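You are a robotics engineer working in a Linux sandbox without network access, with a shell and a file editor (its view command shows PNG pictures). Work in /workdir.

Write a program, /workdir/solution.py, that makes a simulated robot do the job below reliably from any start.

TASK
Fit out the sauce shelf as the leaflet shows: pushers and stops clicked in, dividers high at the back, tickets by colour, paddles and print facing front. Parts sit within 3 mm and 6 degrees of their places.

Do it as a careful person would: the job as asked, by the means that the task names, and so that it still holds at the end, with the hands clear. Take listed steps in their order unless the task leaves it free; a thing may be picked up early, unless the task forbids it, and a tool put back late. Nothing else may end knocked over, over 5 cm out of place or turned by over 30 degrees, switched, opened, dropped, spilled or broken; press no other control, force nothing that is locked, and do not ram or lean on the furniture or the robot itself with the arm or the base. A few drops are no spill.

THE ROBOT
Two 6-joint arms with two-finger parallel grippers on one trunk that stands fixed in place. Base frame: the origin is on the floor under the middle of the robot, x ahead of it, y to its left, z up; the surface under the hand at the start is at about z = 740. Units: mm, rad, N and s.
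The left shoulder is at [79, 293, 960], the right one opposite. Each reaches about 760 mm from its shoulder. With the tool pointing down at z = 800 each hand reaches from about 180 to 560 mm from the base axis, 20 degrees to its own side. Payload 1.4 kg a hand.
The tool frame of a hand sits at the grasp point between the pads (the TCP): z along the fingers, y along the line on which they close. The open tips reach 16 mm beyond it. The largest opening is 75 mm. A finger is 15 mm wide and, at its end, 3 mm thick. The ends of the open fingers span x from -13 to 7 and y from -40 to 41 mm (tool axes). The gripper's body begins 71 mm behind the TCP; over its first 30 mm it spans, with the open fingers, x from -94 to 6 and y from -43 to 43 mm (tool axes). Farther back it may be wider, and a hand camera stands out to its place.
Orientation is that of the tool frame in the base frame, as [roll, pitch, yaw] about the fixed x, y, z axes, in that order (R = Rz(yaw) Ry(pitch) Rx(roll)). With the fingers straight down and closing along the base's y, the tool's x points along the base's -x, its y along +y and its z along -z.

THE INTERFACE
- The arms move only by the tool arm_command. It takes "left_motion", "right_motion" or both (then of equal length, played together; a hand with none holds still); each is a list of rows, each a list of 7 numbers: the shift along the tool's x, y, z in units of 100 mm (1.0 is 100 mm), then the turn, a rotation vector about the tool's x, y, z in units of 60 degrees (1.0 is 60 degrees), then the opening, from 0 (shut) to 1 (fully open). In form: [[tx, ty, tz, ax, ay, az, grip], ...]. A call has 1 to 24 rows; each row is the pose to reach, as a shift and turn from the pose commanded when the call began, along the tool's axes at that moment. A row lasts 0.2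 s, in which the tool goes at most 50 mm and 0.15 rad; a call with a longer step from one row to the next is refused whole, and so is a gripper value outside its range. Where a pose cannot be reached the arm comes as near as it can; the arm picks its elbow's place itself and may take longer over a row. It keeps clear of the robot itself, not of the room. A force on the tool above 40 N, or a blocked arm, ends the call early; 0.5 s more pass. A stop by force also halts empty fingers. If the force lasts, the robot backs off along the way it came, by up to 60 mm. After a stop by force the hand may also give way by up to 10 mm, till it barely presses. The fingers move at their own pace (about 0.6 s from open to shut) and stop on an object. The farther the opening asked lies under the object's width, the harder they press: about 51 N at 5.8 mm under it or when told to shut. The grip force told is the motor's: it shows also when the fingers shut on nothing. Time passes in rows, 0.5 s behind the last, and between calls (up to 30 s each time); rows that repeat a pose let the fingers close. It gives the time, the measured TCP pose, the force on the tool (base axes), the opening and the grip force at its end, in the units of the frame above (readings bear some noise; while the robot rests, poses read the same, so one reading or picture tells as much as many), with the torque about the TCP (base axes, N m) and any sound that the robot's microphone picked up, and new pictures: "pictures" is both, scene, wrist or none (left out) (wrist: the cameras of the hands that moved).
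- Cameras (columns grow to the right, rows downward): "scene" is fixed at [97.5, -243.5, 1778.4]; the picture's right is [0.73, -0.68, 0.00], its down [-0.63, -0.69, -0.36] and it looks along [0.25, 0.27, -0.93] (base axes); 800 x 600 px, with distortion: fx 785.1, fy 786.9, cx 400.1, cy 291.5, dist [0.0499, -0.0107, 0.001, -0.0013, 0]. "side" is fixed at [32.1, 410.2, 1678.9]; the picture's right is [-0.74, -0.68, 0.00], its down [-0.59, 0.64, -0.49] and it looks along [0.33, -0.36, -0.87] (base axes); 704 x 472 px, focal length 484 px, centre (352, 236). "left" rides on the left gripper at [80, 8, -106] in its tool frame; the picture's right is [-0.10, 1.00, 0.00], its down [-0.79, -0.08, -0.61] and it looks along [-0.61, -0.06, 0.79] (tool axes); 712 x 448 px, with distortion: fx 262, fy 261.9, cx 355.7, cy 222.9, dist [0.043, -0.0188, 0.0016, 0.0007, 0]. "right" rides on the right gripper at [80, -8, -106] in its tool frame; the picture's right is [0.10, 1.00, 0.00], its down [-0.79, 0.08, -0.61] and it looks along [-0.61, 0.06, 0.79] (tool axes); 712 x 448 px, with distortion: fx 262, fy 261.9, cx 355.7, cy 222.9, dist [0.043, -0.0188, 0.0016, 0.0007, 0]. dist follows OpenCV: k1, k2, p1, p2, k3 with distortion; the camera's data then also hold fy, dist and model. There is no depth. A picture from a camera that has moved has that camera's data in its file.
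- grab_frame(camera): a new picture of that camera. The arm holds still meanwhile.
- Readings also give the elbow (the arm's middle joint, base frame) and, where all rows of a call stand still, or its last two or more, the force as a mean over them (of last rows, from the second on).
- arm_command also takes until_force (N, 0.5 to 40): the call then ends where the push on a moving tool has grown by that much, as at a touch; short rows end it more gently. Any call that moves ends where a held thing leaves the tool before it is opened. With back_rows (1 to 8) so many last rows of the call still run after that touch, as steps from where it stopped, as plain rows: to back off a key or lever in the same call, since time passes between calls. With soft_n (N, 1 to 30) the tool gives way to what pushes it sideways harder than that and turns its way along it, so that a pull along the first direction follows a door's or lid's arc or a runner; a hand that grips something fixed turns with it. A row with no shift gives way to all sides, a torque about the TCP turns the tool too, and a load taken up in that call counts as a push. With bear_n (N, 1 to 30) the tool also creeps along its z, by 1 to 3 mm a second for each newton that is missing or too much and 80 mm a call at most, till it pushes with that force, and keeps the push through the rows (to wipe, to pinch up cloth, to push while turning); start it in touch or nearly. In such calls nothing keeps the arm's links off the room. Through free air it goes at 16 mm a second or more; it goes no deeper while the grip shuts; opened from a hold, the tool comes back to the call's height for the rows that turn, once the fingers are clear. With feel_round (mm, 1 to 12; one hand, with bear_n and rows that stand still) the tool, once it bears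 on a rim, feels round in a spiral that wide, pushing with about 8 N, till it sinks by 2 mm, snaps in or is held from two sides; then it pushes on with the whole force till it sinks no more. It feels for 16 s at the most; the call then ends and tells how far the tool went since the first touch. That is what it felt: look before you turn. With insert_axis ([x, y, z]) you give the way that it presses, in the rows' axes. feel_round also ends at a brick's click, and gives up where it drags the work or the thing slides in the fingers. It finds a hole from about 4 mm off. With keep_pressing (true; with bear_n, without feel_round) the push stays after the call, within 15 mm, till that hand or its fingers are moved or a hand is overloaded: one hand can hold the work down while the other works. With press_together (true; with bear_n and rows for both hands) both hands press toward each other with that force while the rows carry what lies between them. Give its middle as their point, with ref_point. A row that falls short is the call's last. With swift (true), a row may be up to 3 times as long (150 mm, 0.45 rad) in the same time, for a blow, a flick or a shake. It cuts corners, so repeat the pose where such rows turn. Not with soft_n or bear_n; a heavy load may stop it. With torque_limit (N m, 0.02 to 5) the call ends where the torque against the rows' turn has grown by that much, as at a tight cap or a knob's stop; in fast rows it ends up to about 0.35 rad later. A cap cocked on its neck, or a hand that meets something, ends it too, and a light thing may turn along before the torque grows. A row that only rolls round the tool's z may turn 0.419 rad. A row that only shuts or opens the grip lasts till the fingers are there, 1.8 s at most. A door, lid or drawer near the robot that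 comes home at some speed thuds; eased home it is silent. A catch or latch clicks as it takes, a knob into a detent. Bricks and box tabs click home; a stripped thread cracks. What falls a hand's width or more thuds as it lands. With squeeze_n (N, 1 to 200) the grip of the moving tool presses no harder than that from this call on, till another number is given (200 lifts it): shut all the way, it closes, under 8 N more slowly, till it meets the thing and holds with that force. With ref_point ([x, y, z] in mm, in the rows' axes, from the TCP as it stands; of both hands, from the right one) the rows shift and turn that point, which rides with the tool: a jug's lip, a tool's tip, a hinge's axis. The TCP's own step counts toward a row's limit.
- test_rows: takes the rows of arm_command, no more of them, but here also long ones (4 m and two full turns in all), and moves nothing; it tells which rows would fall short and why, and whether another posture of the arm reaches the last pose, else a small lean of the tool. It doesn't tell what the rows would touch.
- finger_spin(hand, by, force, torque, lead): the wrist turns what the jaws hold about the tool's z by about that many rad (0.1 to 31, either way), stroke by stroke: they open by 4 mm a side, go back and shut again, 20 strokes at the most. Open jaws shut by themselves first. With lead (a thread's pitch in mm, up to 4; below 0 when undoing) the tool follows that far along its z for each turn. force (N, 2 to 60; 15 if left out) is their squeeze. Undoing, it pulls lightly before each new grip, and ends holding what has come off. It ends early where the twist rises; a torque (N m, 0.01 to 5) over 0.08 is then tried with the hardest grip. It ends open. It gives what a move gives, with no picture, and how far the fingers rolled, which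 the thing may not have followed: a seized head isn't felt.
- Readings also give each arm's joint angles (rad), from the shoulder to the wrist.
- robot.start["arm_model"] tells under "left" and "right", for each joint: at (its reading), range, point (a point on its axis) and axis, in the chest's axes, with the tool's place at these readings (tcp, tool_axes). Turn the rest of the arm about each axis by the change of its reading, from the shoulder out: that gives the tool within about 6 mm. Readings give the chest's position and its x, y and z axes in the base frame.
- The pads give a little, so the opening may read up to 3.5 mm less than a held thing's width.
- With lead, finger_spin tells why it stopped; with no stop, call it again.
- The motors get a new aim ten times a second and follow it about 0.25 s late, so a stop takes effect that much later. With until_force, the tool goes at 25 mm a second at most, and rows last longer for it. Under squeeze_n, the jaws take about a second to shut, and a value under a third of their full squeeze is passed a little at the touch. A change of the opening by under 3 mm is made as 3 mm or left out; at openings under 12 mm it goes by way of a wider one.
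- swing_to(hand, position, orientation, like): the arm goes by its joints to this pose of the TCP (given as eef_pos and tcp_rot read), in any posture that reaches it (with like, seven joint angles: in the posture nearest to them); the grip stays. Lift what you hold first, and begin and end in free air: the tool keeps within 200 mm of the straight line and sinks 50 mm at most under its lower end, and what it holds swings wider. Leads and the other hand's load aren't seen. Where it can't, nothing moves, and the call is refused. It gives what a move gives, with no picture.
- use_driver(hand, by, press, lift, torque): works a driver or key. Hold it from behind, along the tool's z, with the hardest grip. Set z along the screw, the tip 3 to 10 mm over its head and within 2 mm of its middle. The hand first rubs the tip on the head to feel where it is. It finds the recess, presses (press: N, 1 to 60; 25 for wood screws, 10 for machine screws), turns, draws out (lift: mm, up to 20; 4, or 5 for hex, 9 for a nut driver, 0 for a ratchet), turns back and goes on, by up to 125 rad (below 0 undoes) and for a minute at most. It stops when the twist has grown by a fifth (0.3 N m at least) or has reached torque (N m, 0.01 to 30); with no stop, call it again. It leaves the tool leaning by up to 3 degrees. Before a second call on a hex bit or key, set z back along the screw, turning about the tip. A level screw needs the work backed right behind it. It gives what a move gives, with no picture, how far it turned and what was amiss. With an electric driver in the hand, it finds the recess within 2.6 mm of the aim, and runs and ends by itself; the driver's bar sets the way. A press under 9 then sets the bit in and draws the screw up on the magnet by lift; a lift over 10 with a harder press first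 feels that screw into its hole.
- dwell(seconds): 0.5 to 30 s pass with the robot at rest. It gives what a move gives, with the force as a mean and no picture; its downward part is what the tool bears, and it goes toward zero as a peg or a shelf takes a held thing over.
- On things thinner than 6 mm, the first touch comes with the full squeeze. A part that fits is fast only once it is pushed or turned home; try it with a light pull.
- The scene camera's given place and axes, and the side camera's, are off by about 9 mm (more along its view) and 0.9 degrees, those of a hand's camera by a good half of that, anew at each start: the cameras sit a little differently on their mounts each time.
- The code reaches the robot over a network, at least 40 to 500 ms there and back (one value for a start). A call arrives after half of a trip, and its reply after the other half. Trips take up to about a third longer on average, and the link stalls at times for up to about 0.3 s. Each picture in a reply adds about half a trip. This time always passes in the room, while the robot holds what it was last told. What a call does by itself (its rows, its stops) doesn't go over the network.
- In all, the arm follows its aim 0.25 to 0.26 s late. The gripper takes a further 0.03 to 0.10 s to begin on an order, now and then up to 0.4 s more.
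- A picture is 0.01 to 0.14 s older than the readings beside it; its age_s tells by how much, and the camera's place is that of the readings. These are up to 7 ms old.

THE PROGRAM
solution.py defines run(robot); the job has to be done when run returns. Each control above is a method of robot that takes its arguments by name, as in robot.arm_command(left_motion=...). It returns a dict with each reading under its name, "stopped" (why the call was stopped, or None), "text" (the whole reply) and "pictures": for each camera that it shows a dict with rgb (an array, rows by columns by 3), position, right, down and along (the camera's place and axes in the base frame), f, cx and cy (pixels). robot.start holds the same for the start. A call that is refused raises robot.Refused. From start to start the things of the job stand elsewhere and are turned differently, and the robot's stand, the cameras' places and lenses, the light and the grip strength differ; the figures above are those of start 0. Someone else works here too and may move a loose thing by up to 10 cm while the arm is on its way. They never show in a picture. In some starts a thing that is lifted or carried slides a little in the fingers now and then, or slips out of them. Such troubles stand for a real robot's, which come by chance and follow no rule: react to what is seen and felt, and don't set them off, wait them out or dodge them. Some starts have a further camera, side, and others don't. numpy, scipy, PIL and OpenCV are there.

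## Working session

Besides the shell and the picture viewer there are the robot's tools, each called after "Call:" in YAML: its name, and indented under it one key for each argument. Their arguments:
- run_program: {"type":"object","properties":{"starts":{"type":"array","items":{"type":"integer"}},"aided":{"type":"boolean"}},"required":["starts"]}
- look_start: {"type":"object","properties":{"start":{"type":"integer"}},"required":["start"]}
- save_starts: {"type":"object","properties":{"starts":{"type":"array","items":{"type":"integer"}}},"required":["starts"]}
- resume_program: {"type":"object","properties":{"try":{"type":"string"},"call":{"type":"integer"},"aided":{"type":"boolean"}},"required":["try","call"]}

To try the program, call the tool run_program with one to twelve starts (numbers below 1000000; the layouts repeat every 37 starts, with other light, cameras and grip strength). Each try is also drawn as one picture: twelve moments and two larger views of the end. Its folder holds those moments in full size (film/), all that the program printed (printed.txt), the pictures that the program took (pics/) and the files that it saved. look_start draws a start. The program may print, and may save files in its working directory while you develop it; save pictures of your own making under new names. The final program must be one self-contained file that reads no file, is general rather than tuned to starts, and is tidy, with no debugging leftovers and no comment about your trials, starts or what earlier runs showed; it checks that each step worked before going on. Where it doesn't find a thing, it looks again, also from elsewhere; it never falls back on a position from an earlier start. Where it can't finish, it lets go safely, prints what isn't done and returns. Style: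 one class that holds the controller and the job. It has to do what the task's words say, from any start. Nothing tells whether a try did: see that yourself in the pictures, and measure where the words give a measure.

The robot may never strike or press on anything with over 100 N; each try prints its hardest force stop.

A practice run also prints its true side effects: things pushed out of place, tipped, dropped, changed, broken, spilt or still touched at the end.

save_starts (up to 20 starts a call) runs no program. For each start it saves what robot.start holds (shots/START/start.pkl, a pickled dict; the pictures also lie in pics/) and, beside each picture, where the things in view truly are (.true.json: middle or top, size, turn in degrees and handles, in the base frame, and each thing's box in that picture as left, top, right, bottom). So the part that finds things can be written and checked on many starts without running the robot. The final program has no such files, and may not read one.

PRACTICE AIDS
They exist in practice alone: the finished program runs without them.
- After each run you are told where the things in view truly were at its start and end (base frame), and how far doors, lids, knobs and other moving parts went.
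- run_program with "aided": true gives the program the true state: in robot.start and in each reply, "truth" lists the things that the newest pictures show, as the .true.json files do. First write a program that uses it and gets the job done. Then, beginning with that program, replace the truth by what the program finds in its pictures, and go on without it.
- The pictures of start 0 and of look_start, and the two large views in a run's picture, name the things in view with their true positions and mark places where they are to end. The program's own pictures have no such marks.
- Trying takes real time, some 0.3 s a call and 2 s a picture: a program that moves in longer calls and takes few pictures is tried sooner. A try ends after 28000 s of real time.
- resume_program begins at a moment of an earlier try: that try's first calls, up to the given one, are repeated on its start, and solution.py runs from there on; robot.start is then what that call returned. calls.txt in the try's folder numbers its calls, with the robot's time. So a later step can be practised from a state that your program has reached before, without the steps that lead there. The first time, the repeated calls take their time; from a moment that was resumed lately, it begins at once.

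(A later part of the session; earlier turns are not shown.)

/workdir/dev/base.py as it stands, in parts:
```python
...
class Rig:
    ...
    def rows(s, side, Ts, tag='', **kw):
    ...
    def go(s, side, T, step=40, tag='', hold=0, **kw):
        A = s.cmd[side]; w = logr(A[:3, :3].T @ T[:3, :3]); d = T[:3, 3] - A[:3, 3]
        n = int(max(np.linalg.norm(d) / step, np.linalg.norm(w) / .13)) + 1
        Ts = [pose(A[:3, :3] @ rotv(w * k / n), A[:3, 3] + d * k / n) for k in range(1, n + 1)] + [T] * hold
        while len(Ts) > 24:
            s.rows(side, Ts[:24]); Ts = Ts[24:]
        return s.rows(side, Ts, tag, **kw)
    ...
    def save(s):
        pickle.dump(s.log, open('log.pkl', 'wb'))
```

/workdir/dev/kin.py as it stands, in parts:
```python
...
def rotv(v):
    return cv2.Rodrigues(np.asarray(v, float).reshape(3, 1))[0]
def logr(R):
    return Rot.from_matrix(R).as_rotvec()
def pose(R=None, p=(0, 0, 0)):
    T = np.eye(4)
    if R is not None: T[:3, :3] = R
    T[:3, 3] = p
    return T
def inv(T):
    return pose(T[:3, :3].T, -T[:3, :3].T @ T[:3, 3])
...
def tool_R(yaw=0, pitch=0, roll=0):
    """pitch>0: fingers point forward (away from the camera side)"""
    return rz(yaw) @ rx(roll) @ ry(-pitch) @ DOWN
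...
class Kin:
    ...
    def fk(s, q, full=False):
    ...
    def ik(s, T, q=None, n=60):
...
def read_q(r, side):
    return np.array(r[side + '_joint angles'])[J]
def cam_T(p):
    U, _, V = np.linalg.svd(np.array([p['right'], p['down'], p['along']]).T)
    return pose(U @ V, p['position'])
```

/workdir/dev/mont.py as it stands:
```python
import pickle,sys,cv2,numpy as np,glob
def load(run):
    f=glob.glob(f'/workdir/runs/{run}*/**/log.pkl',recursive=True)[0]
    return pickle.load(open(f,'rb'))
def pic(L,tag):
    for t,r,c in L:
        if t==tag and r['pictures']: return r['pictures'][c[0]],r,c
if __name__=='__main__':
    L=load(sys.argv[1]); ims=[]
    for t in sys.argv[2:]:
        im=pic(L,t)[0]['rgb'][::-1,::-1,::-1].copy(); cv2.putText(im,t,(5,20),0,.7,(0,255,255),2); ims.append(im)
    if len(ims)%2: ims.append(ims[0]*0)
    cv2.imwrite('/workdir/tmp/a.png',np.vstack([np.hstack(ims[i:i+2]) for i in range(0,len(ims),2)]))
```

View /workdir/tmp/b.png

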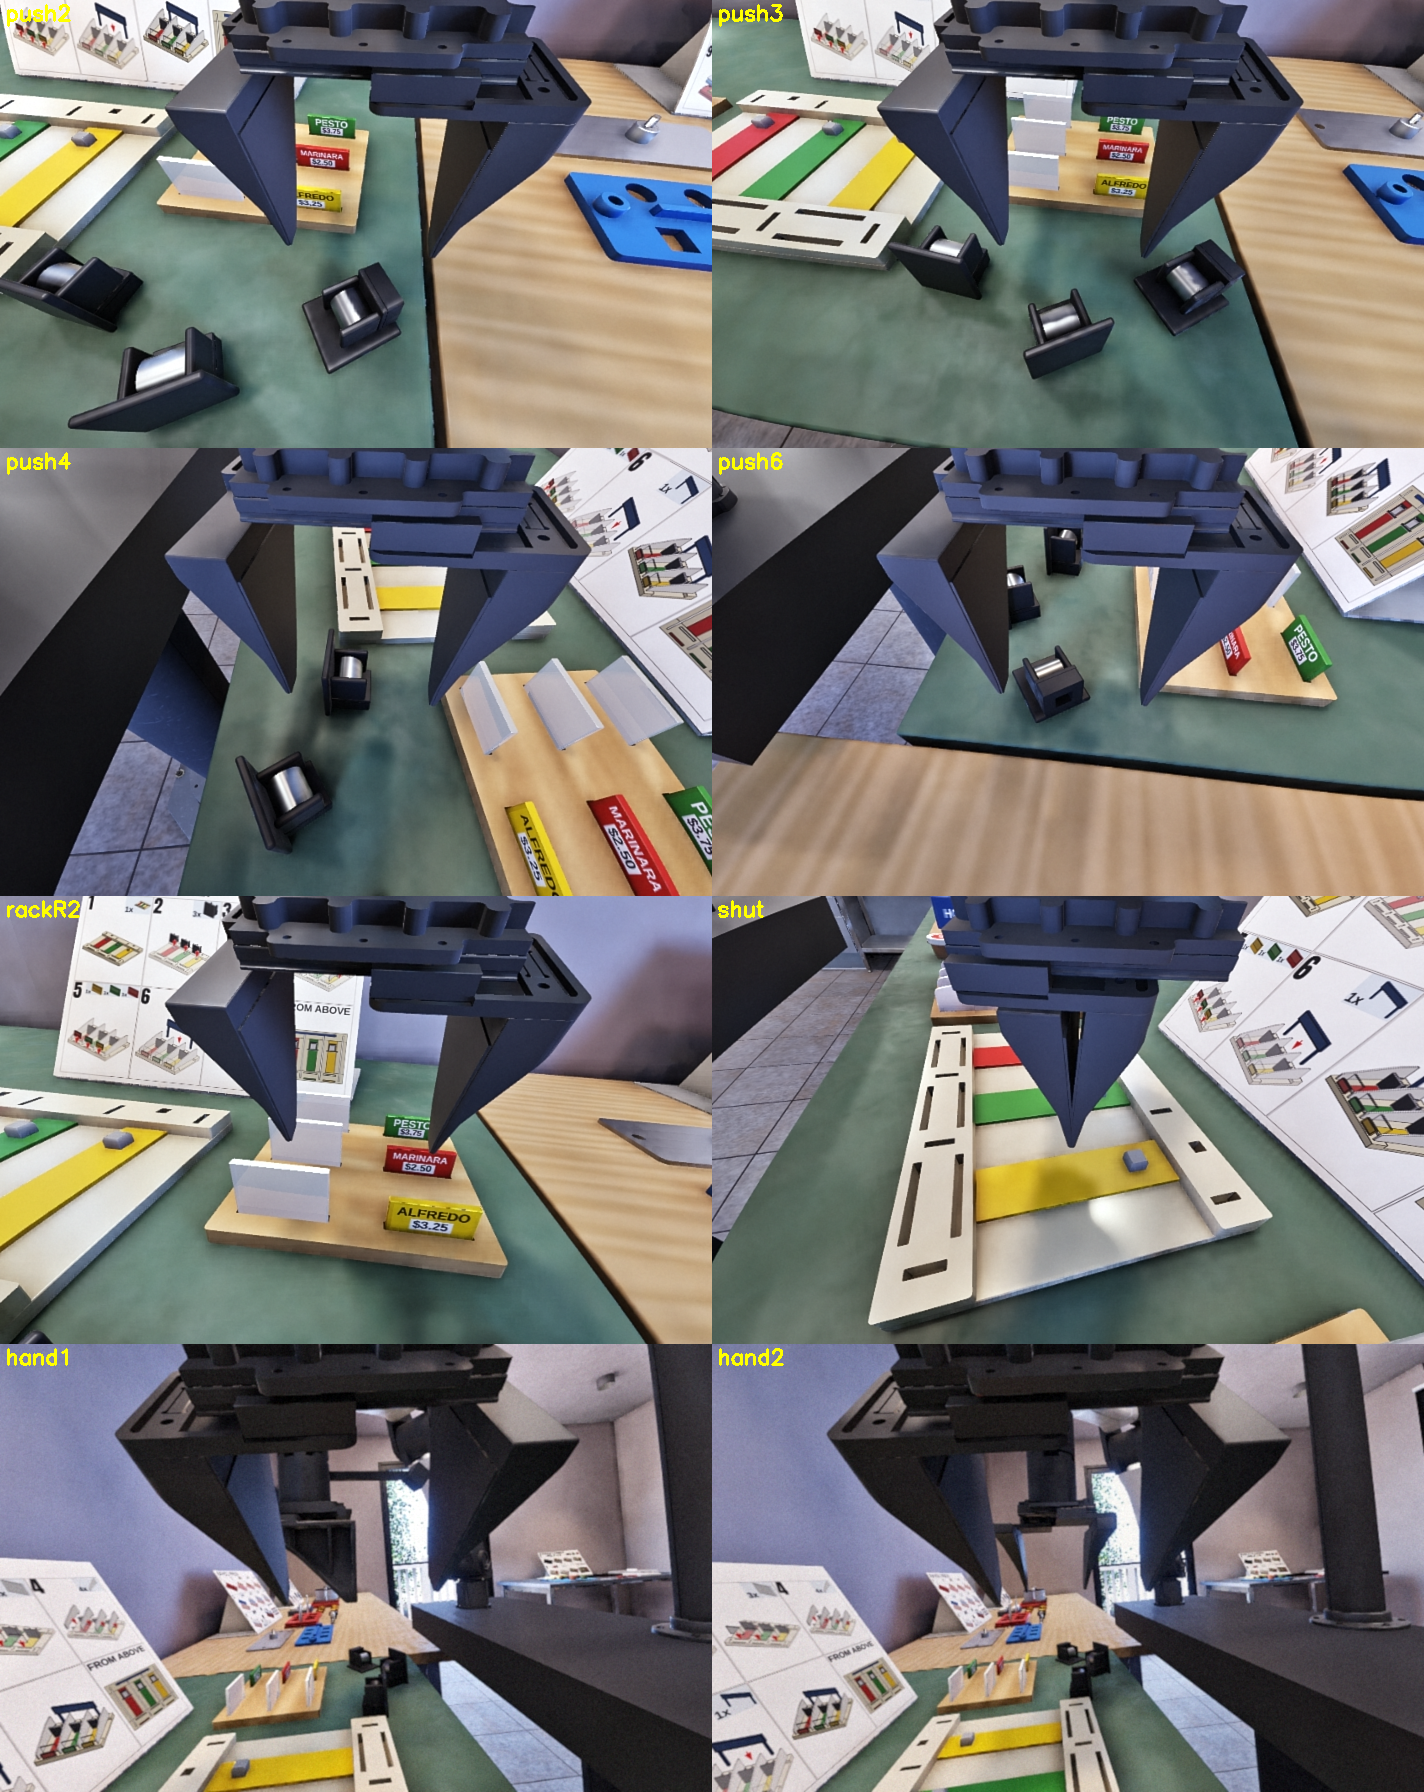

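View /workdir/tmp/a.png

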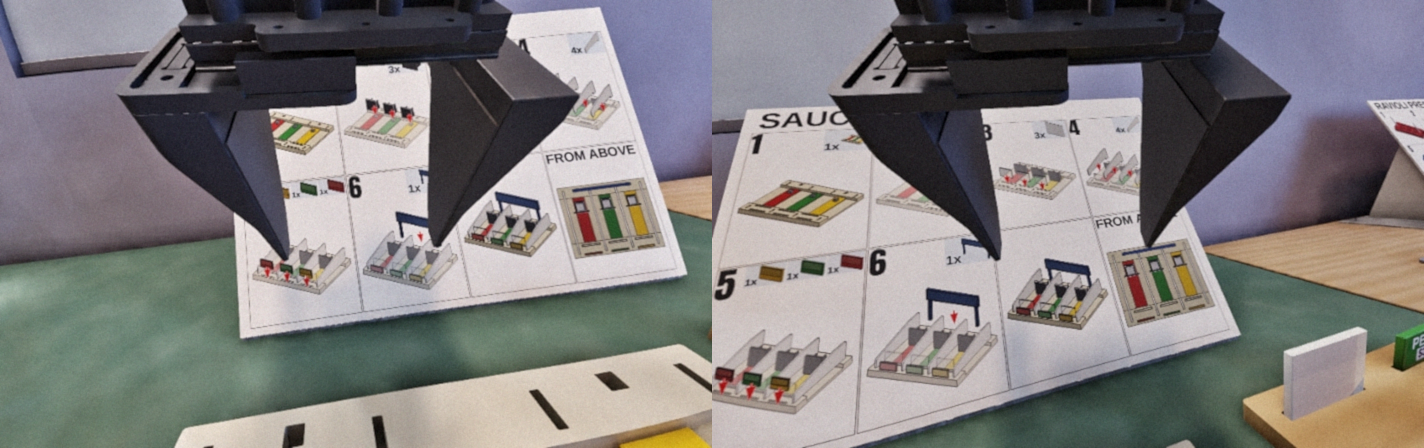

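```bash
cd /workdir && cat > dev/cam.py <<'E'
from kin import *
from mont import load,pic
np.set_printoptions(precision=2,suppress=True,linewidth=180)
def Kd(p):
    return np.array([[p['f'],0,p['cx']],[0,p.get('fy',p['f']),p['cy']],[0,0,1.]]), np.array(p.get('dist',np.zeros(5)),float)
def proj(p,C,X):
    """C: cam pose in the frame of X"""
    Y=(np.asarray(X,float)-C[:3,3])@C[:3,:3]
    K,d=Kd(p); z=np.maximum(Y[...,2],1e-3); x=Y[...,0]/z; y=Y[...,1]/z; r2=np.minimum(x*x+y*y,3.2)
    k=1+d[0]*r2+d[1]*r2*r2
    return np.stack([K[0,0]*(x*k+2*d[2]*x*y+d[3]*(r2+2*x*x))+K[0,2],K[1,1]*(y*k+d[2]*(r2+2*y*y)+2*d[3]*x*y)+K[1,2]],-1)
def rect(p,C,z,x0,x1,y0,y1,s):
    xs=np.arange(x1,x0,-1/s); ys=np.arange(y1,y0,-1/s)
    X=np.stack([*np.meshgrid(xs,ys,indexing='ij'),np.full((len(xs),len(ys)),z)],-1)
    uv=proj(p,C,X).astype(np.float32)
    return cv2.remap(p['rgb'],uv[...,0],uv[...,1],cv2.INTER_CUBIC)[:,:,::-1].copy()
def grid(im,x1,y1,s,step=10):
    for k in range(0,im.shape[0],int(step*s)):
        cv2.line(im,(0,k),(12,k),(255,0,255),1); cv2.putText(im,'%d'%(x1-k/s),(12,k+4),0,.35,(255,0,255),1)
    for k in range(0,im.shape[1],int(step*s)):
        cv2.line(im,(k,0),(k,12),(255,0,255),1); cv2.putText(im,'%d'%(y1-k/s),(k-10,24),0,.35,(255,0,255),1)
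    return im
def zoom(p,u0,u1,v0,v1,s):
    """upright picture crop; coordinates of the upright picture"""
    im=p['rgb'][::-1,::-1,::-1][v0:v1,u0:u1]
    return cv2.resize(im,None,fx=s,fy=s,interpolation=cv2.INTER_CUBIC)
E
cat > tmp/t2.py <<'E'
import sys; sys.path.insert(0,'dev')
from cam import *
s=pickle.load(open('shots/0/start.pkl','rb')); p=s['pictures']['scene']
uv=(np.array([[383,48],[820,462],[459,790],[28,331]],float)+.5)/3-.5+[270,130]
X=np.array([[115,150,24],[115,-150,24],[-115,-150,24],[-115,150,24.]])
ok,r,t=cv2.solvePnP(X,uv,*Kd(p)); C=inv(pose(rotv(r),t.ravel())); print(C[:3,3]+[410,60,740],p['position'])
cv2.imwrite('tmp/a.png',grid(rect(p,C,24,-130,130,-170,170,4),130,170,4))
L=load('004')
g=lambda im:(255*(im/255.)**.55).astype(np.uint8)
ims=[zoom(pic(L,'push2')[0],290,420,250,380,4),zoom(pic(L,'push4')[0],285,415,160,290,4),zoom(pic(L,'push6')[0],280,410,170,300,4),zoom(pic(L,'push3')[0],290,420,270,400,4),zoom(pic(L,'push4')[0],220,350,290,420,4),zoom(pic(L,'push2')[0],20,150,230,360,4)]
cv2.imwrite('tmp/b.png',g(np.vstack([np.hstack(ims[:3]),np.hstack(ims[3:])])))
E
python3 tmp/t2.py
```

```text
[ 100.95 -246.23 1785.  ] [  97.5 -243.5 1778.4]
```

View /workdir/tmp/a.png

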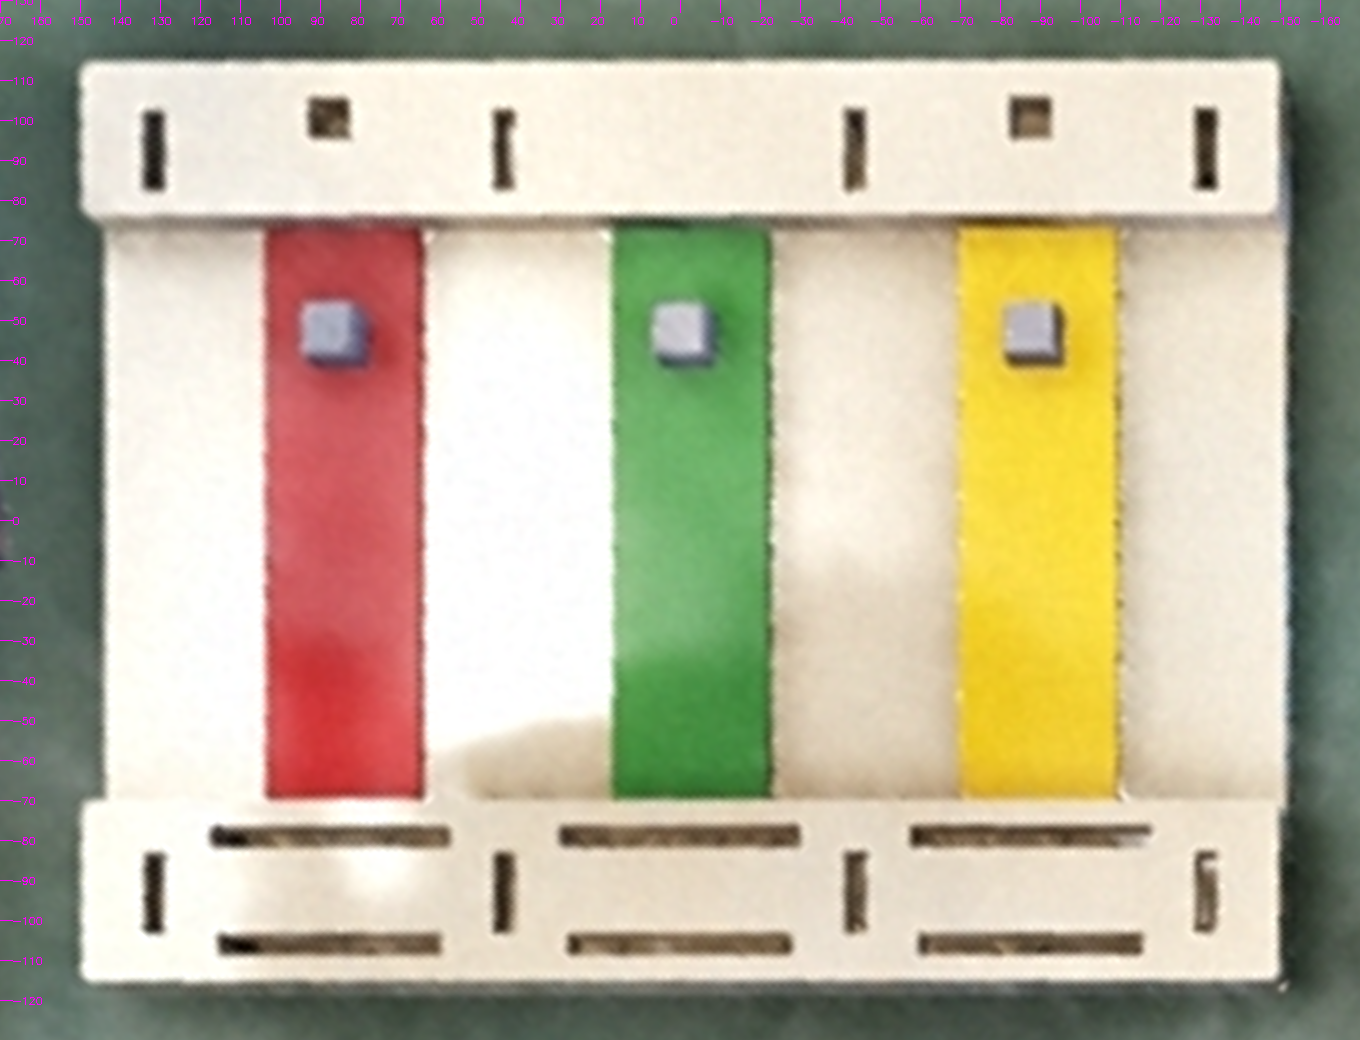

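View /workdir/tmp/b.png

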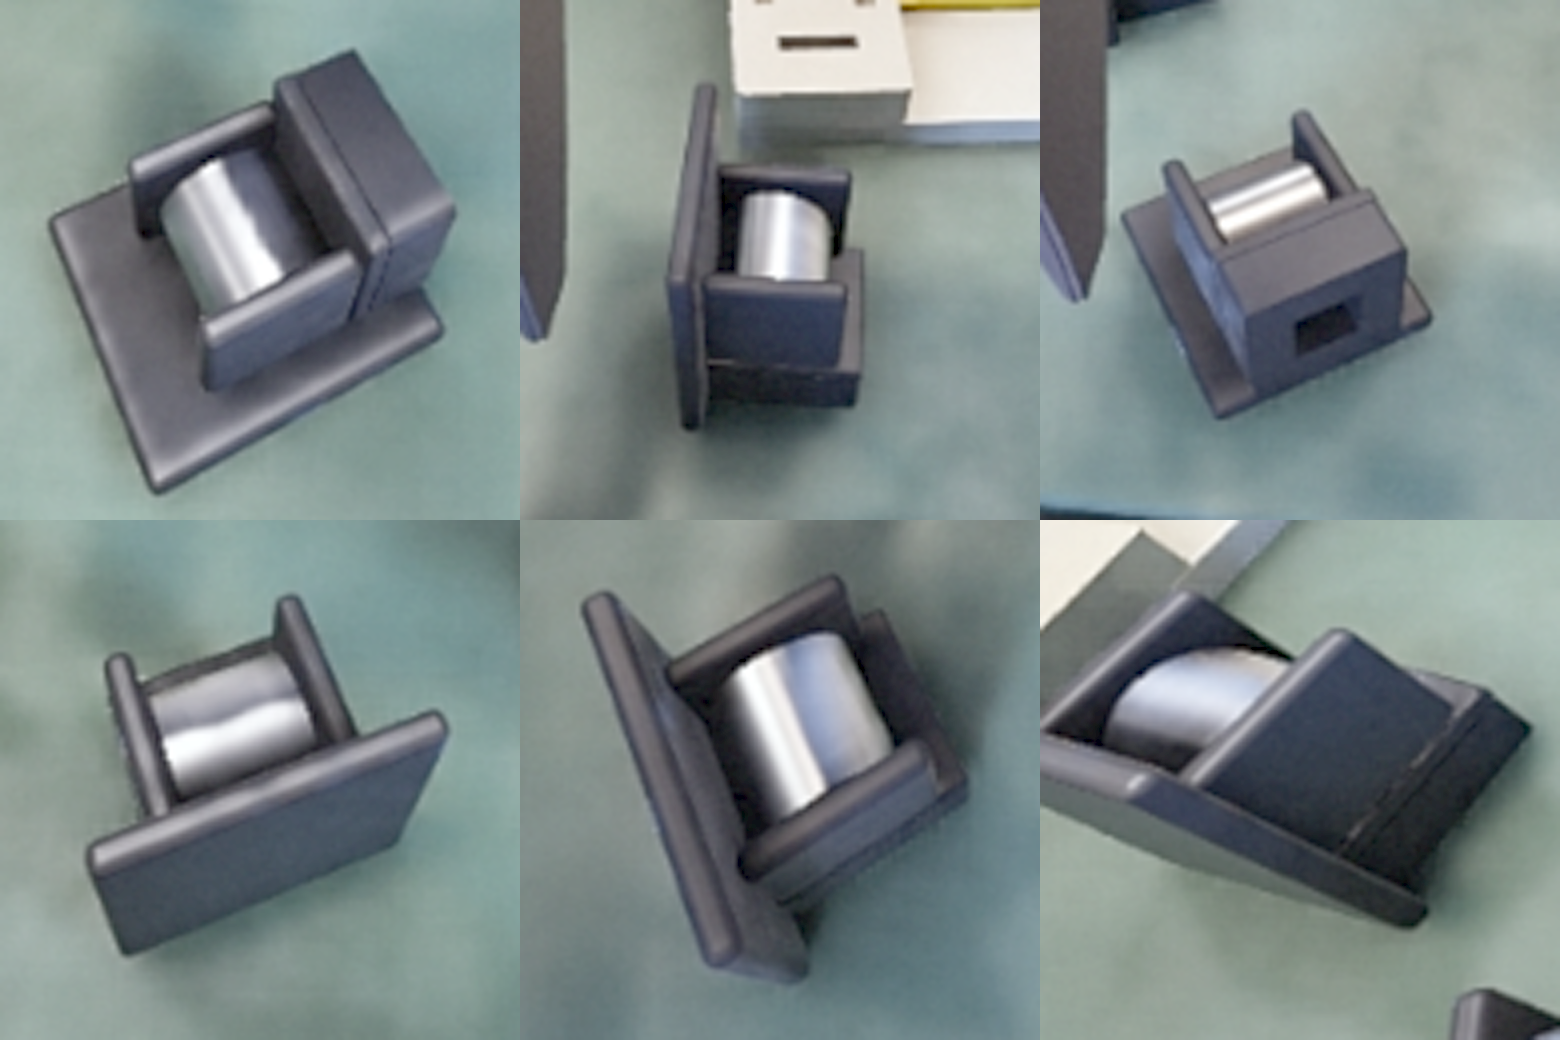

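```bash
cd /workdir && cat > dev/vis.py <<'E'
from cam import *
from types import SimpleNamespace as NS

def prism(poly, axis, lo, hi, r=0., step=3., tag=0):
    """convex polygon (in the two other axes, cyclic order) extruded along axis"""
    poly = np.array(poly, float); oth = [a for a in range(3) if a != axis]
    V = np.zeros((len(poly), 3)); V[:, oth] = poly
    e = np.eye(3)[axis]; c = V.mean(0); n = len(V)
    N = []
    for i in range(n):
        m = np.cross(V[(i + 1) % n] - V[i], e); m /= np.linalg.norm(m)
        N.append(m if m @ (V[i] - c) > 0 else -m)
    planes = [[*N[i], N[i] @ V[i]] for i in range(n)] + [[*e, hi], [*-e, -lo]]
    E = []
    for i in range(n):
        a, b = V[i], V[(i + 1) % n]
        E += [(a + e * hi, b + e * hi, N[i], e, r, tag), (a + e * lo, b + e * lo, N[i], -e, r, tag), (a + e * lo, a + e * hi, N[i], N[i - 1], r, tag)]
    return np.array(planes), E
def box(x0, x1, y0, y1, z0, z1, r=0., tag=0):
    return prism([(x0, y0), (x1, y0), (x1, y1), (x0, y1)], 2, z0, z1, r, tag=tag)
def mark(x, y, lx, ly, z, tag=1, sides=(0,1,2,3)):
    """flat rectangle; 'out' points into it (away from the body's colour)"""
    P = np.array([(x - lx / 2, y - ly / 2, z), (x + lx / 2, y - ly / 2, z), (x + lx / 2, y + ly / 2, z), (x - lx / 2, y + ly / 2, z)])
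    I = np.array([(0, 1, 0), (-1, 0, 0), (0, -1, 0), (1, 0, 0.)])
    return None, [(P[i], P[(i + 1) % 4], I[i], I[i], 0, tag) for i in sides]
def shape(items, step=3., counts=None):
    S = NS(solids=[p for p, _ in items if p is not None]); rows = []; cs=[]
    k=0
    for _, E in items:
        for a, b, n1, n2, r, tag in E:
            L = np.linalg.norm(b - a); m = max(r, .8)
            n = counts[k] if counts else max(2, int((L - 2 * m) / step)); cs.append(n)
            for t in (m + (np.arange(n) + .5) / n * (L - 2 * m)):
                rows.append([*(a + (b - a) / L * t), *((b - a) / L), *n1, *n2, r, tag, k])
            k+=1
    A = np.array(rows); S.counts=cs
    S.p, S.d, S.n1, S.n2, S.r, S.tag, S.edge = A[:, :3], A[:, 3:6], A[:, 6:9], A[:, 9:12], A[:, 12], A[:, 13].astype(int), A[:,14].astype(int)
    cs = (S.n1 * S.n2).sum(1); S.flat = cs > .9999
    S.core = S.p - (S.n1 + S.n2) * (S.r / (1 + cs))[:, None]
    return S
def blocked(solids, eye, P, grow=-.15):
    hit = np.zeros(len(P), bool); D = P - eye
    for pl in solids:
        num = pl[:, 3] + grow - pl[:, :3] @ eye; den = D @ pl[:, :3].T
        den[np.abs(den) < 1e-9] = 1e-9
        t = num / den
        hit |= np.maximum(np.where(den < 0, t, -1).max(1), 0) < np.minimum(np.where(den > 0, t, 2).min(1), 1)
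    return hit
def outline(S, eye, idx=None):
    v = S.p - eye; v /= np.linalg.norm(v, axis=1)[:, None]
    m = np.cross(S.d, v); m /= np.linalg.norm(m, axis=1)[:, None] + 1e-9
    m *= np.sign((m * (S.n1 + S.n2)).sum(1))[:, None]
    P = S.core + m * S.r[:, None]
    if idx is None:
        ok = S.flat | (((S.n1 * v).sum(1) * (S.n2 * v).sum(1)) < 0)
        idx = np.nonzero(ok)[0]
        idx = idx[~blocked(S.solids, eye, S.p[idx])]
        far = eye + (S.p[idx] + m[idx] * 1.0 - eye) * 3
        idx = idx[S.flat[idx] | (S.tag[idx] == 2) | ~blocked(S.solids, eye, far, 0)]
    return idx, P[idx], m[idx]
def normals(p, C, P, d, m):
    uv = proj(p, C, P); t = proj(p, C, P + d * .5) - uv; t /= np.linalg.norm(t, axis=1)[:, None] + 1e-9
    n = np.stack([-t[:, 1], t[:, 0]], 1); n *= np.sign(((proj(p, C, P + m * .5) - uv) * n).sum(1))[:, None]
    return uv, n
def search(F, uv, n, R, sign):
    """F float image (h,w) or (h,w,3); sign +1: F falls outward; 0: any"""
    s = np.arange(-R - 1.5, R + 1.51, .5); t = np.stack([-n[:, 1], n[:, 0]], 1); prof = 0
    for k in (-1, 0, 1):
        Q = (uv[:, None] + n[:, None] * s[None, :, None] + k * t[:, None]).astype(np.float32)
        prof = prof + cv2.remap(F, Q[..., 0], Q[..., 1], cv2.INTER_LINEAR, borderMode=cv2.BORDER_REPLICATE) / 3
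    g = (prof[:, :-4] - prof[:, 4:]) / 2; s = s[2:-2]
    g = np.linalg.norm(g, axis=2) if g.ndim == 3 else g * sign if sign else np.abs(g)
    peak = (g[:, 1:-1] >= g[:, :-2]) & (g[:, 1:-1] > g[:, 2:])
    sc = np.where(peak, g[:, 1:-1], 0) * np.exp(-.5 * (s[1:-1] / R) ** 2)
    j = sc.argmax(1) + 1; i = np.arange(len(uv))
    a, b, c = g[i, j - 1], g[i, j], g[i, j + 1]
    return s[j] + .25 * np.clip((a - c) / np.minimum(a - 2 * b + c, -1e-6), -1, 1), np.where(peak[i, j - 1], b, 0)
def inside(p, C, P, uv, mask=None):
    h, w = p['rgb'].shape[:2]; Y = (P - C[:3, 3]) @ C[:3, :3]
    ok = (Y[:, 2] > 15) & (uv[:, 0] > 4) & (uv[:, 0] < w - 5) & (uv[:, 1] > 4) & (uv[:, 1] < h - 5)
    if mask is not None:
        ok &= mask[np.clip(uv[:, 1], 0, h - 1).astype(int), np.clip(uv[:, 0], 0, w - 1).astype(int)] == 0
    return ok
def fit_cam(p, F, S, C, mask=None, Rs=(12, 8, 5, 3, 2, 2), sign=1):
    for R in Rs:
        idx, P, m = outline(S, C[:3, 3]); uv, n = normals(p, C, P, S.d[idx], m)
        ok = inside(p, C, P, uv, mask); P, uv, n = P[ok], uv[ok], n[ok]
        if len(P) < 20: return C, 0, 9
        off, g = search(F, uv, n, R, sign); tgt = uv + n * off[:, None]; w0 = np.clip(g / 12, 0, 1)
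        for it in range(4):
            u = proj(p, C, P); e = ((tgt - u) * n).sum(1)
            Jm = np.stack([((proj(p, C @ dpose(d * 1e-3), P) - u) * n).sum(1) / 1e-3 for d in np.eye(6)], 1)
            w = w0 / (1 + (e / (R / 4 if it else R)) ** 2) ** 2
            C = C @ dpose(np.linalg.solve((Jm.T * w) @ Jm + np.eye(6) * .05, (Jm.T * w) @ e))
    inl = (np.abs(e) < 1) & (w0 > .4)
    return C, inl.mean(), e[inl].std()
def dpose(x): return pose(rotv(np.radians(x[3:])), x[:3])
def white(p): return cv2.GaussianBlur(p['rgb'].astype(np.float32), (0, 0), .6).min(2)
def coarse(p, F, S, C, mask, deg=8):
    idx, P, m = outline(S, C[:3, 3]); G = cv2.GaussianBlur(F, (0, 0), 2.5)
    gx, gy = cv2.Sobel(G, -1, 1, 0) / 8, cv2.Sobel(G, -1, 0, 1) / 8; h, w = F.shape
    uv, n = normals(p, C, P, S.d[idx], m); out = []
    for a in np.arange(-deg, deg + .1, .8):
        for b in np.arange(-deg, deg + .1, .8):
            for c in np.arange(-deg, deg + .1, 2):
                D = C @ dpose(np.array([0, 0, 0, a, b, c])); u = proj(p, D, P); ok = inside(p, D, P, u, mask)
                x, y = u[ok].astype(int).T
                out.append((np.clip(-(gx[y, x] * n[ok, 0] + gy[y, x] * n[ok, 1]), -5, 8).sum(), D))
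    out.sort(key=lambda t: -t[0])
    return max((fit_cam(p, F, S, D, mask) for _, D in out[:40:4]), key=lambda t: t[1])
def draw(p, items, s=2, crop=None, gam=1.):
    im = cv2.resize((255*(p['rgb'][:, :, ::-1]/255.)**gam).astype(np.uint8), None, fx=s, fy=s, interpolation=cv2.INTER_CUBIC); U=[]
    for S, C in items:
        idx, P, m = outline(S, C[:3, 3]); uv = proj(p, C, P); uv = uv[inside(p, C, P, uv)]; U.append(uv)
        for u in (uv + .5) * s - .5: cv2.circle(im, (int(u[0] * 8), int(u[1] * 8)), 8, (255, 0, 255), -1, cv2.LINE_AA, 3)
    if crop:
        c = (U[0].min(0) + U[0].max(0)) / 2 * s
        im = cv2.getRectSubPix(im, crop, (float(int(c[0]))+.5, float(int(c[1]))+.5))
    return im[::-1, ::-1].copy()
def handmask(side):
    m = np.zeros((448, 712), np.uint8)
    poly = {'left': [(150, 0), (110, 95), (165, 185), (290, 275), (285, 115), (365, 110), (365,70),(420, 70), (428, 262), (590, 105), (520, 0)],
            'right': [(210, 0), (155, 115), (295, 258), (303, 90), (360, 90), (365, 122), (432, 125), (425, 270), (565, 175), (600, 100), (540, 0)]}[side]
    cv2.fillPoly(m, [np.array(poly)], 1)
    return m[::-1, ::-1].copy()
SH = dict(top=24., deck=10., lane=11., stud=19., sx=50., sw=14., pitch=88., lw=40., dx=93., dl=21., dw=6., hx=101., hw=11., px=-79., pl=61., pw=6., tx=-106., tl=57., tw=6., fr=-70., br=77., r=1.5)
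def shelf(g=SH, counts=None):
    g = NS(**g); it = [box(-115, 115, -150, 150, 0, g.deck, g.r), box(-115, g.fr, -150, 150, 0, g.top), box(g.br, 115, -150, 150, 0, g.top)]
    for k in (-1, 0, 1):
        y = k * g.pitch
        it += [mark((g.fr + g.br) / 2, y, g.br - g.fr, g.lw, g.lane, sides=(0, 2)), mark(g.px, y, g.pw, g.pl, g.top), mark(g.tx, y, g.tw, g.tl, g.top),
               box(g.sx - g.sw / 2, g.sx + g.sw / 2, y - g.sw / 2, y + g.sw / 2, g.lane, g.stud, g.r, tag=2)]
        if k: it.append(mark(g.hx, y, g.hw, g.hw, g.top))
    for k in (-1.5, -.5, .5, 1.5):
        it += [mark(x, k * g.pitch, g.dl, g.dw, g.top) for x in (-g.dx, g.dx)]
    return shape(it, 3., counts)
E
cat > tmp/t3.py <<'E'
import sys; sys.path.insert(0,'dev')
from vis import *
L=load('004'); S=shelf(); W=pose(None,[410,60,740]); out={}; ims=[]
for t,r,c in L[1:]:
    if not r['pictures'] or t in('hand1','hand2','leaf1','leaf2','rackL4','push5','push6'): continue
    p=r['pictures'][c[0]]; C0=inv(W)@cam_T(p)
    C,q,sd=coarse(p,white(p),S,C0,handmask(c[0]))
    print(t,'%.2f %.2f'%(q,sd),C[:3,3]-C0[:3,3],np.degrees(logr(C[:3,:3]@C0[:3,:3].T))); out[t]=C
    if t in('shelfR2','shelfR3'): ims.append(draw(p,[(S,C)])[250:])
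pickle.dump(out,open('tmp/c004.pkl','wb'))
cv2.imwrite('tmp/a.png',np.vstack(ims))
E
time python3 tmp/t3.py
```

```text
rackL1 0.60 0.39 [12.66 12.55  1.42] [ 0.32  2.06 -2.  ]
rackL2 0.68 0.49 [1.69 6.02 8.57] [ 2.07  1.05 -0.87]
rackL3 0.65 0.45 [-1.78  4.29 -4.7 ] [ 1.51  0.63 -0.59]
shelfL1 0.82 0.46 [ 2.38  4.58 -8.87] [ 1.9  -1.1  -1.36]
shelfL2 0.85 0.43 [10.13  5.6  -3.44] [ 1.85  1.54 -1.43]
shelfL3 0.65 0.48 [-0.09  3.28 -8.42] [ 2.06 -1.83 -1.33]
push1 0.40 0.48 [ 5.62 -9.07 27.28] [-3.68  0.43  2.26]
push2 0.62 0.32 [  2.89 -27.14   8.53] [-1.13  0.7   2.48]
push3 0.68 0.46 [-4.69  2.2   8.75] [-2.76 -1.09  0.25]
push4 0.84 0.33 [4.22 4.38 7.06] [-1.99 -0.18  0.54]
rackR1 0.72 0.37 [-5.81 -7.66  6.32] [-1.6  -0.86  0.51]
rackR2 0.60 0.38 [-45.38  -6.79   9.15] [-3.03 -3.51 -2.81]
shelfR1 0.77 0.48 [-6.08  5.81 -5.56] [-1.28 -2.88  0.41]
shelfR2 0.71 0.54 [2.64 4.85 2.31] [-0.99  0.71  0.46]
shelfR3 0.61 0.43 [-10.43   8.23  -6.95] [-1.39 -4.07 -0.03]
shelfR4 0.76 0.39 [-4.78  5.42  4.94] [-2.43 -2.35  0.23]
half 0.67 0.37 [-3.96  5.2   5.41] [-2.44 -2.18  0.23]
shut 0.58 0.33 [-4.24  5.41  5.14] [-2.43 -2.18  0.34]
real	0m33.048s
user	0m32.605s
sys	0m0.158s
```

View /workdir/tmp/a.png

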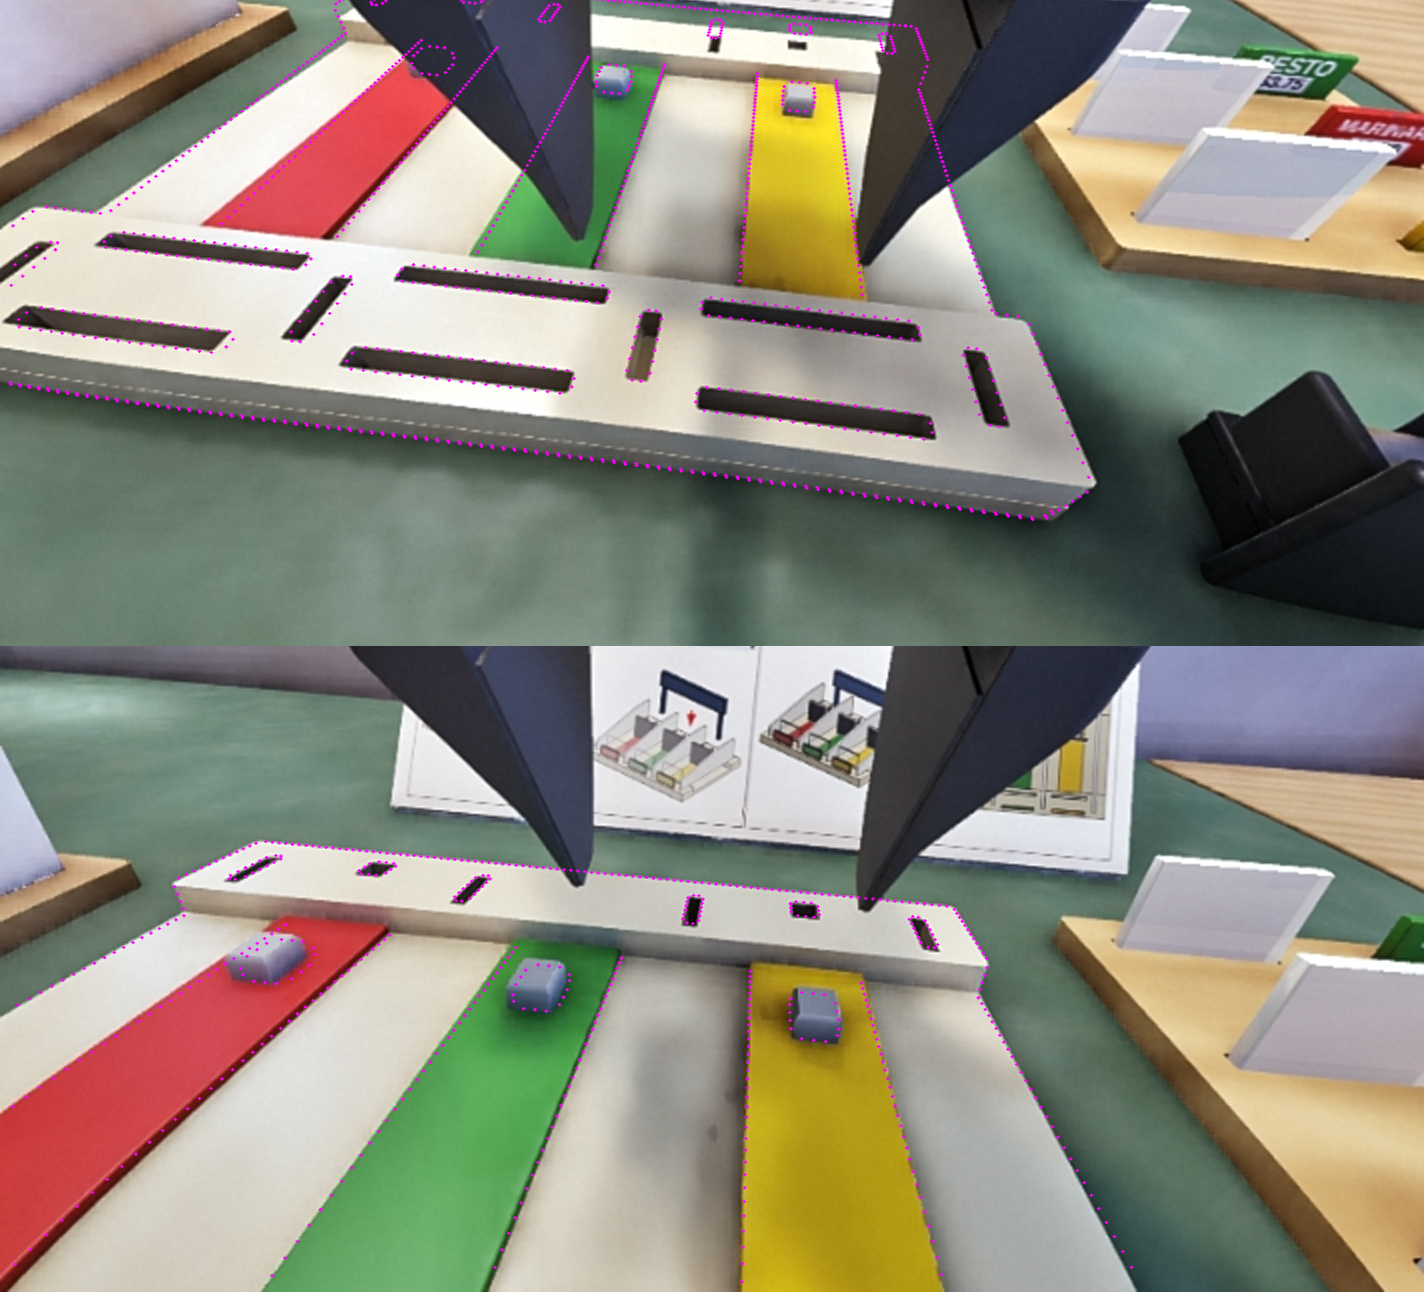

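```bash
cd /workdir && python3 - <<'E'
s=open('dev/vis.py').read()
s=s.replace("mark((g.fr + g.br) / 2, y, g.br - g.fr, g.lw, g.lane, sides=(0, 2))","lane(g, y)")
s=s.replace("def shelf(g=SH","""def lane(g, y):
    pl, E = box(g.fr, g.br, y - g.lw / 2, y + g.lw / 2, g.deck, g.lane, g.lr, tag=3)
    return pl, [e for e in E if abs(e[0][0] - e[1][0]) > 50]
def shelf(g=SH""")
s=s.replace("deck=10., lane=11., stud=19.","deck=7., lane=9., lr=.5, stud=18.")
s=s.replace("(S.tag[idx] == 2)","(S.tag[idx] >= 2)")
s=s.replace("    return idx, P[idx], m[idx]","    m[S.tag == 3] *= -1\n    return idx, P[idx], m[idx]")
s+='''
def bundle(make, g, free, views, feat, Rs=(5,4,3,2,2,2), fixcam=False, sign=1, bias=True, prior=.01):
    """views: list of [p, C, mask]"""
    g=dict(g); Fs=[feat(v[0]) for v in views]; b=np.zeros(len(views))
    for R in Rs:
        S=make(g); Sd=[make({**g,k:g[k]+.01},S.counts) for k in free]
        n=len(free)+7*len(views); H=np.eye(n)*prior; r=np.zeros(n); st=[]
        for i,(p,C,mask) in enumerate(views):
            idx,P,m=outline(S,C[:3,3]); uv,nn=normals(p,C,P,S.d[idx],m); ok=inside(p,C,P,uv,mask); idx,P,uv,nn=idx[ok],P[ok],uv[ok],nn[ok]
            if len(P)==0: continue
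            e,gr=search(Fs[i],uv,nn,R,sign); e=e-b[i]; w=np.clip(gr/12,0,1)/(1+(e/(R/3))**2)**2
            A=np.zeros((len(e),n))
            for j,s2 in enumerate(Sd): A[:,j]=((proj(p,C,outline(s2,C[:3,3],idx)[1])-uv)*nn).sum(1)/.01
            o=len(free)+7*i
            if not fixcam:
              for j,d in enumerate(np.eye(6)): A[:,o+j]=((proj(p,C@dpose(d*1e-3),P)-uv)*nn).sum(1)/1e-3
            A[:,o+6]=1 if bias else 0; H[o+6,o+6]+=5
            H+=(A.T*w)@A; r+=(A.T*w)@e; inl=(np.abs(e)<1)&(gr>5); st.append('%.2f/%.2f'%(inl.mean(),e[inl].std()))
        x=np.linalg.solve(H,r)
        for j,k in enumerate(free): g[k]+=x[j]
        for i,v in enumerate(views): o=len(free)+7*i; v[1]=v[1]@dpose(x[o:o+6]); b[i]+=x[o+6]
    sd=np.sqrt(np.diag(np.linalg.inv(H)))*.3
    print(*st); print('bias',b); print(', '.join('%s=%.2f(%.2f)'%(k,g[k],sd[j]) for j,k in enumerate(free)))
    return g
'''
open('dev/vis.py','w').write(s)
E
cat > tmp/t4.py <<'E'
import sys; sys.path.insert(0,'dev')
from vis import *
L=load('004'); Cs=pickle.load(open('tmp/c004.pkl','rb'))
tags='rackL1 rackL2 rackL3 shelfL1 shelfL2 shelfL3 rackR1 shelfR1 shelfR2 shelfR3 shelfR4'.split()
V=[[pic(L,t)[0],Cs[t],handmask(pic(L,t)[2][0])] for t in tags]
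g=bundle(shelf,SH,[k for k in SH],V,white,Rs=(12,10,8,6,5,4,3,2,2,2))
pickle.dump(g,open('tmp/sh.pkl','wb'))
for t,v in zip(tags,V):
    Cs[t]=C=v[1]; C0=inv(pose(None,[410,60,740]))@cam_T(v[0]); print(t,C[:3,3]-C0[:3,3],np.degrees(logr(C[:3,:3]@C0[:3,:3].T)))
pickle.dump(Cs,open('tmp/c004b.pkl','wb'))
E
time python3 tmp/t4.py
```

```text
0.82/0.22 0.85/0.28 0.97/0.25 0.97/0.23 0.96/0.24 0.96/0.18 0.76/0.41 0.94/0.24 0.86/0.21 0.90/0.23 0.93/0.27
bias [ 0.19  0.2   0.26  0.24  0.24  0.28 -0.13  0.12  0.16  0.16  0.1 ]
top=19.45(0.07), deck=7.33(0.08), lane=11.25(0.07), lr=1.15(0.09), stud=20.78(0.09), sx=48.29(0.05), sw=13.36(0.06), pitch=88.00(0.01), lw=40.54(0.05), dx=92.94(0.03), dl=20.82(0.05), dw=5.80(0.03), hx=100.96(0.05), hw=10.75(0.07), px=-78.93(0.02), pl=60.83(0.06), pw=5.83(0.03), tx=-105.91(0.02), tl=56.84(0.06), tw=5.86(0.03), fr=-69.91(0.05), br=78.40(0.08), r=0.88(0.07)
rackL1 [ 4.95  1.07 -6.01] [ 1.06  0.67 -1.29]
rackL2 [ 4.26  2.36 -6.08] [ 1.17  0.54 -1.07]
rackL3 [-0.81  6.18 -8.02] [ 1.34  1.08 -1.13]
shelfL1 [ 6.52  3.92 -8.91] [ 1.98  0.02 -1.23]
shelfL2 [ 6.58  5.25 -9.05] [ 1.98  0.01 -1.37]
shelfL3 [ 5.27  3.14 -7.21] [ 2.06  0.24 -1.3 ]
rackR1 [-18.38   3.55  10.13] [-3.36 -1.58 -1.03]
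shelfR1 [-4.08  6.72 -6.28] [-1.42 -2.12  0.3 ]
shelfR2 [-2.64  5.81 -6.92] [-1.29 -2.14  0.33]
shelfR3 [-4.73  7.54 -4.63] [-1.33 -1.86  0.14]
shelfR4 [-4.44  5.38  0.16] [-2.19 -2.28  0.23]
real	0m11.655s
user	0m15.212s
sys	0m0.156s
```

```bash
cd /workdir && cat > dev/e2.py <<'E'
def run(robot):
    g = Rig(robot)
    P = lambda x, y, z, yaw=0, pitch=0, roll=0: pose(tool_R(yaw, pitch, roll), [x, y, z])
    sh = lambda T, d: pose(T[:3, :3], T[:3, 3] + d)
    try:
        g.go('left', P(280, 440, 960))
        g.go('right', P(360, -100, 900, 0, 30))
        T = P(370, 30, 830, 0, 30)
        g.go('right', T, tag='s', pictures='wrist')
        for ax in range(3):
            for k in [*range(1, 11), *range(9, -11, -1), *range(-9, 1)]:
                g.rows('right', [sh(T, np.eye(3)[ax] * k)], f'step{ax}', **({'pictures': 'wrist'} if k % 2 == 0 else {}))
        rng = np.random.default_rng(0)
        K = g.kin['right']
        for mode in range(4):
            for k in range(6):
                g.go('right', sh(T, rng.normal(size=3) * 12))
                q = K.ik(T, read_q(g.r, 'right'))[0]
                if mode == 0: g.go('right', T, tag='dith0', pictures='wrist')
                else:
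                    g.go('right', T)
                    amp = [0, np.array([.012, .012, .012, .012, .012, .012]), np.array([.025] * 6), np.array([.012] * 6)][mode]
                    seq = [(-1) ** i * (1 - i / 10) for i in range(11)] if mode < 3 else [(-1) ** (i // 2) * (1 - (i // 2) / 8) for i in range(18)]
                    g.rows('right', [K.fk(q + amp * a * np.array([1, 1, -1, 1, 1, 1])) for a in seq[:-1]] + [T], f'dith{mode}', pictures='wrist')
        for k in range(3):
            g.r = robot.dwell(seconds=2); g.log.append(('dwell', g.r, ('right', T)))
    except Exception as e:
        import traceback; traceback.print_exc(); print(repr(e))
    g.save()
E
cat dev/kin.py dev/base.py dev/e2.py > solution.py
```

```text
(no output)
```

Call:
run_program:
  starts: [0]

```text
start 0: the program ran to its end; ended at 206 s after 192 calls; force stops 0; side effects: none; picture: runs/005_start0/film.png
truly, at the start (base frame, mm): lane divider middle [400.0, 281.0, 775.0], turned -90.0 degrees; lane divider middle [400.0, 323.0, 775.0], turned -90.0 degrees; lane divider middle [400.0, 365.0, 775.0], turned -90.0 degrees; lane divider middle [400.0, 407.0, 775.0], turned -90.0 degrees; marinara ticket middle [465.0, -283.0, 758.0], turned -90.0 degrees; pesto ticket middle [525.0, -283.0, 758.0], turned -90.0 degrees; alfredo ticket middle [405.0, -283.0, 758.0], turned -90.0 degrees; header sign middle [400.0, 453.0, 800.0], turned 0.0 degrees; pusher middle [302.0, -149.0, 769.0], turned -97.0 degrees; front stop middle [405.0, -187.0, 766.0], turned -90.0 degrees; pusher middle [259.0, -238.0, 769.0], turned -63.0 degrees; front stop middle [465.0, -187.0, 766.0], turned -90.0 degrees; pusher middle [307.0, -332.0, 759.0], turned -147.0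 degrees; front stop middle [525.0, -187.0, 766.0], turned -90.0 degrees; sauce shelf middle [410.0, 60.0, 752.0], turned -90.0 degrees; punch carrier middle [445.0, -685.0, 751.0], turned -90.0 degrees
truly, at the end (base frame, mm): lane divider middle [400.0, 281.0, 775.0], turned -90.0 degrees; lane divider middle [400.0, 323.0, 775.0], turned -90.0 degrees; lane divider middle [400.0, 365.0, 775.0], turned -90.0 degrees; lane divider middle [400.0, 407.0, 775.0], turned -90.0 degrees; marinara ticket middle [465.0, -283.0, 758.0], turned -90.0 degrees; pesto ticket middle [525.0, -283.0, 758.0], turned -90.0 degrees; alfredo ticket middle [405.0, -283.0, 758.0], turned -90.0 degrees; header sign middle [400.0, 453.0, 800.0], turned 0.0 degrees; pusher middle [302.0, -149.0, 769.0], turned -97.0 degrees; front stop middle [405.0, -187.0, 766.0], turned -90.0 degrees; pusher middle [259.0, -238.0, 769.0], turned -63.0 degrees; front stop middle [465.0, -187.0, 766.0], turned -90.0 degrees; pusher middle [307.0, -332.0, 759.0], turned -147.0 degrees; front stop middle [525.0, -187.0, 766.0], turned -90.0 degrees; sauce shelf middle [410.0, 60.0, 752.0], turned -90.0 degrees; sealed dip cup middle [285.0, 598.0, 760.0], turned -90.0 degrees
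```

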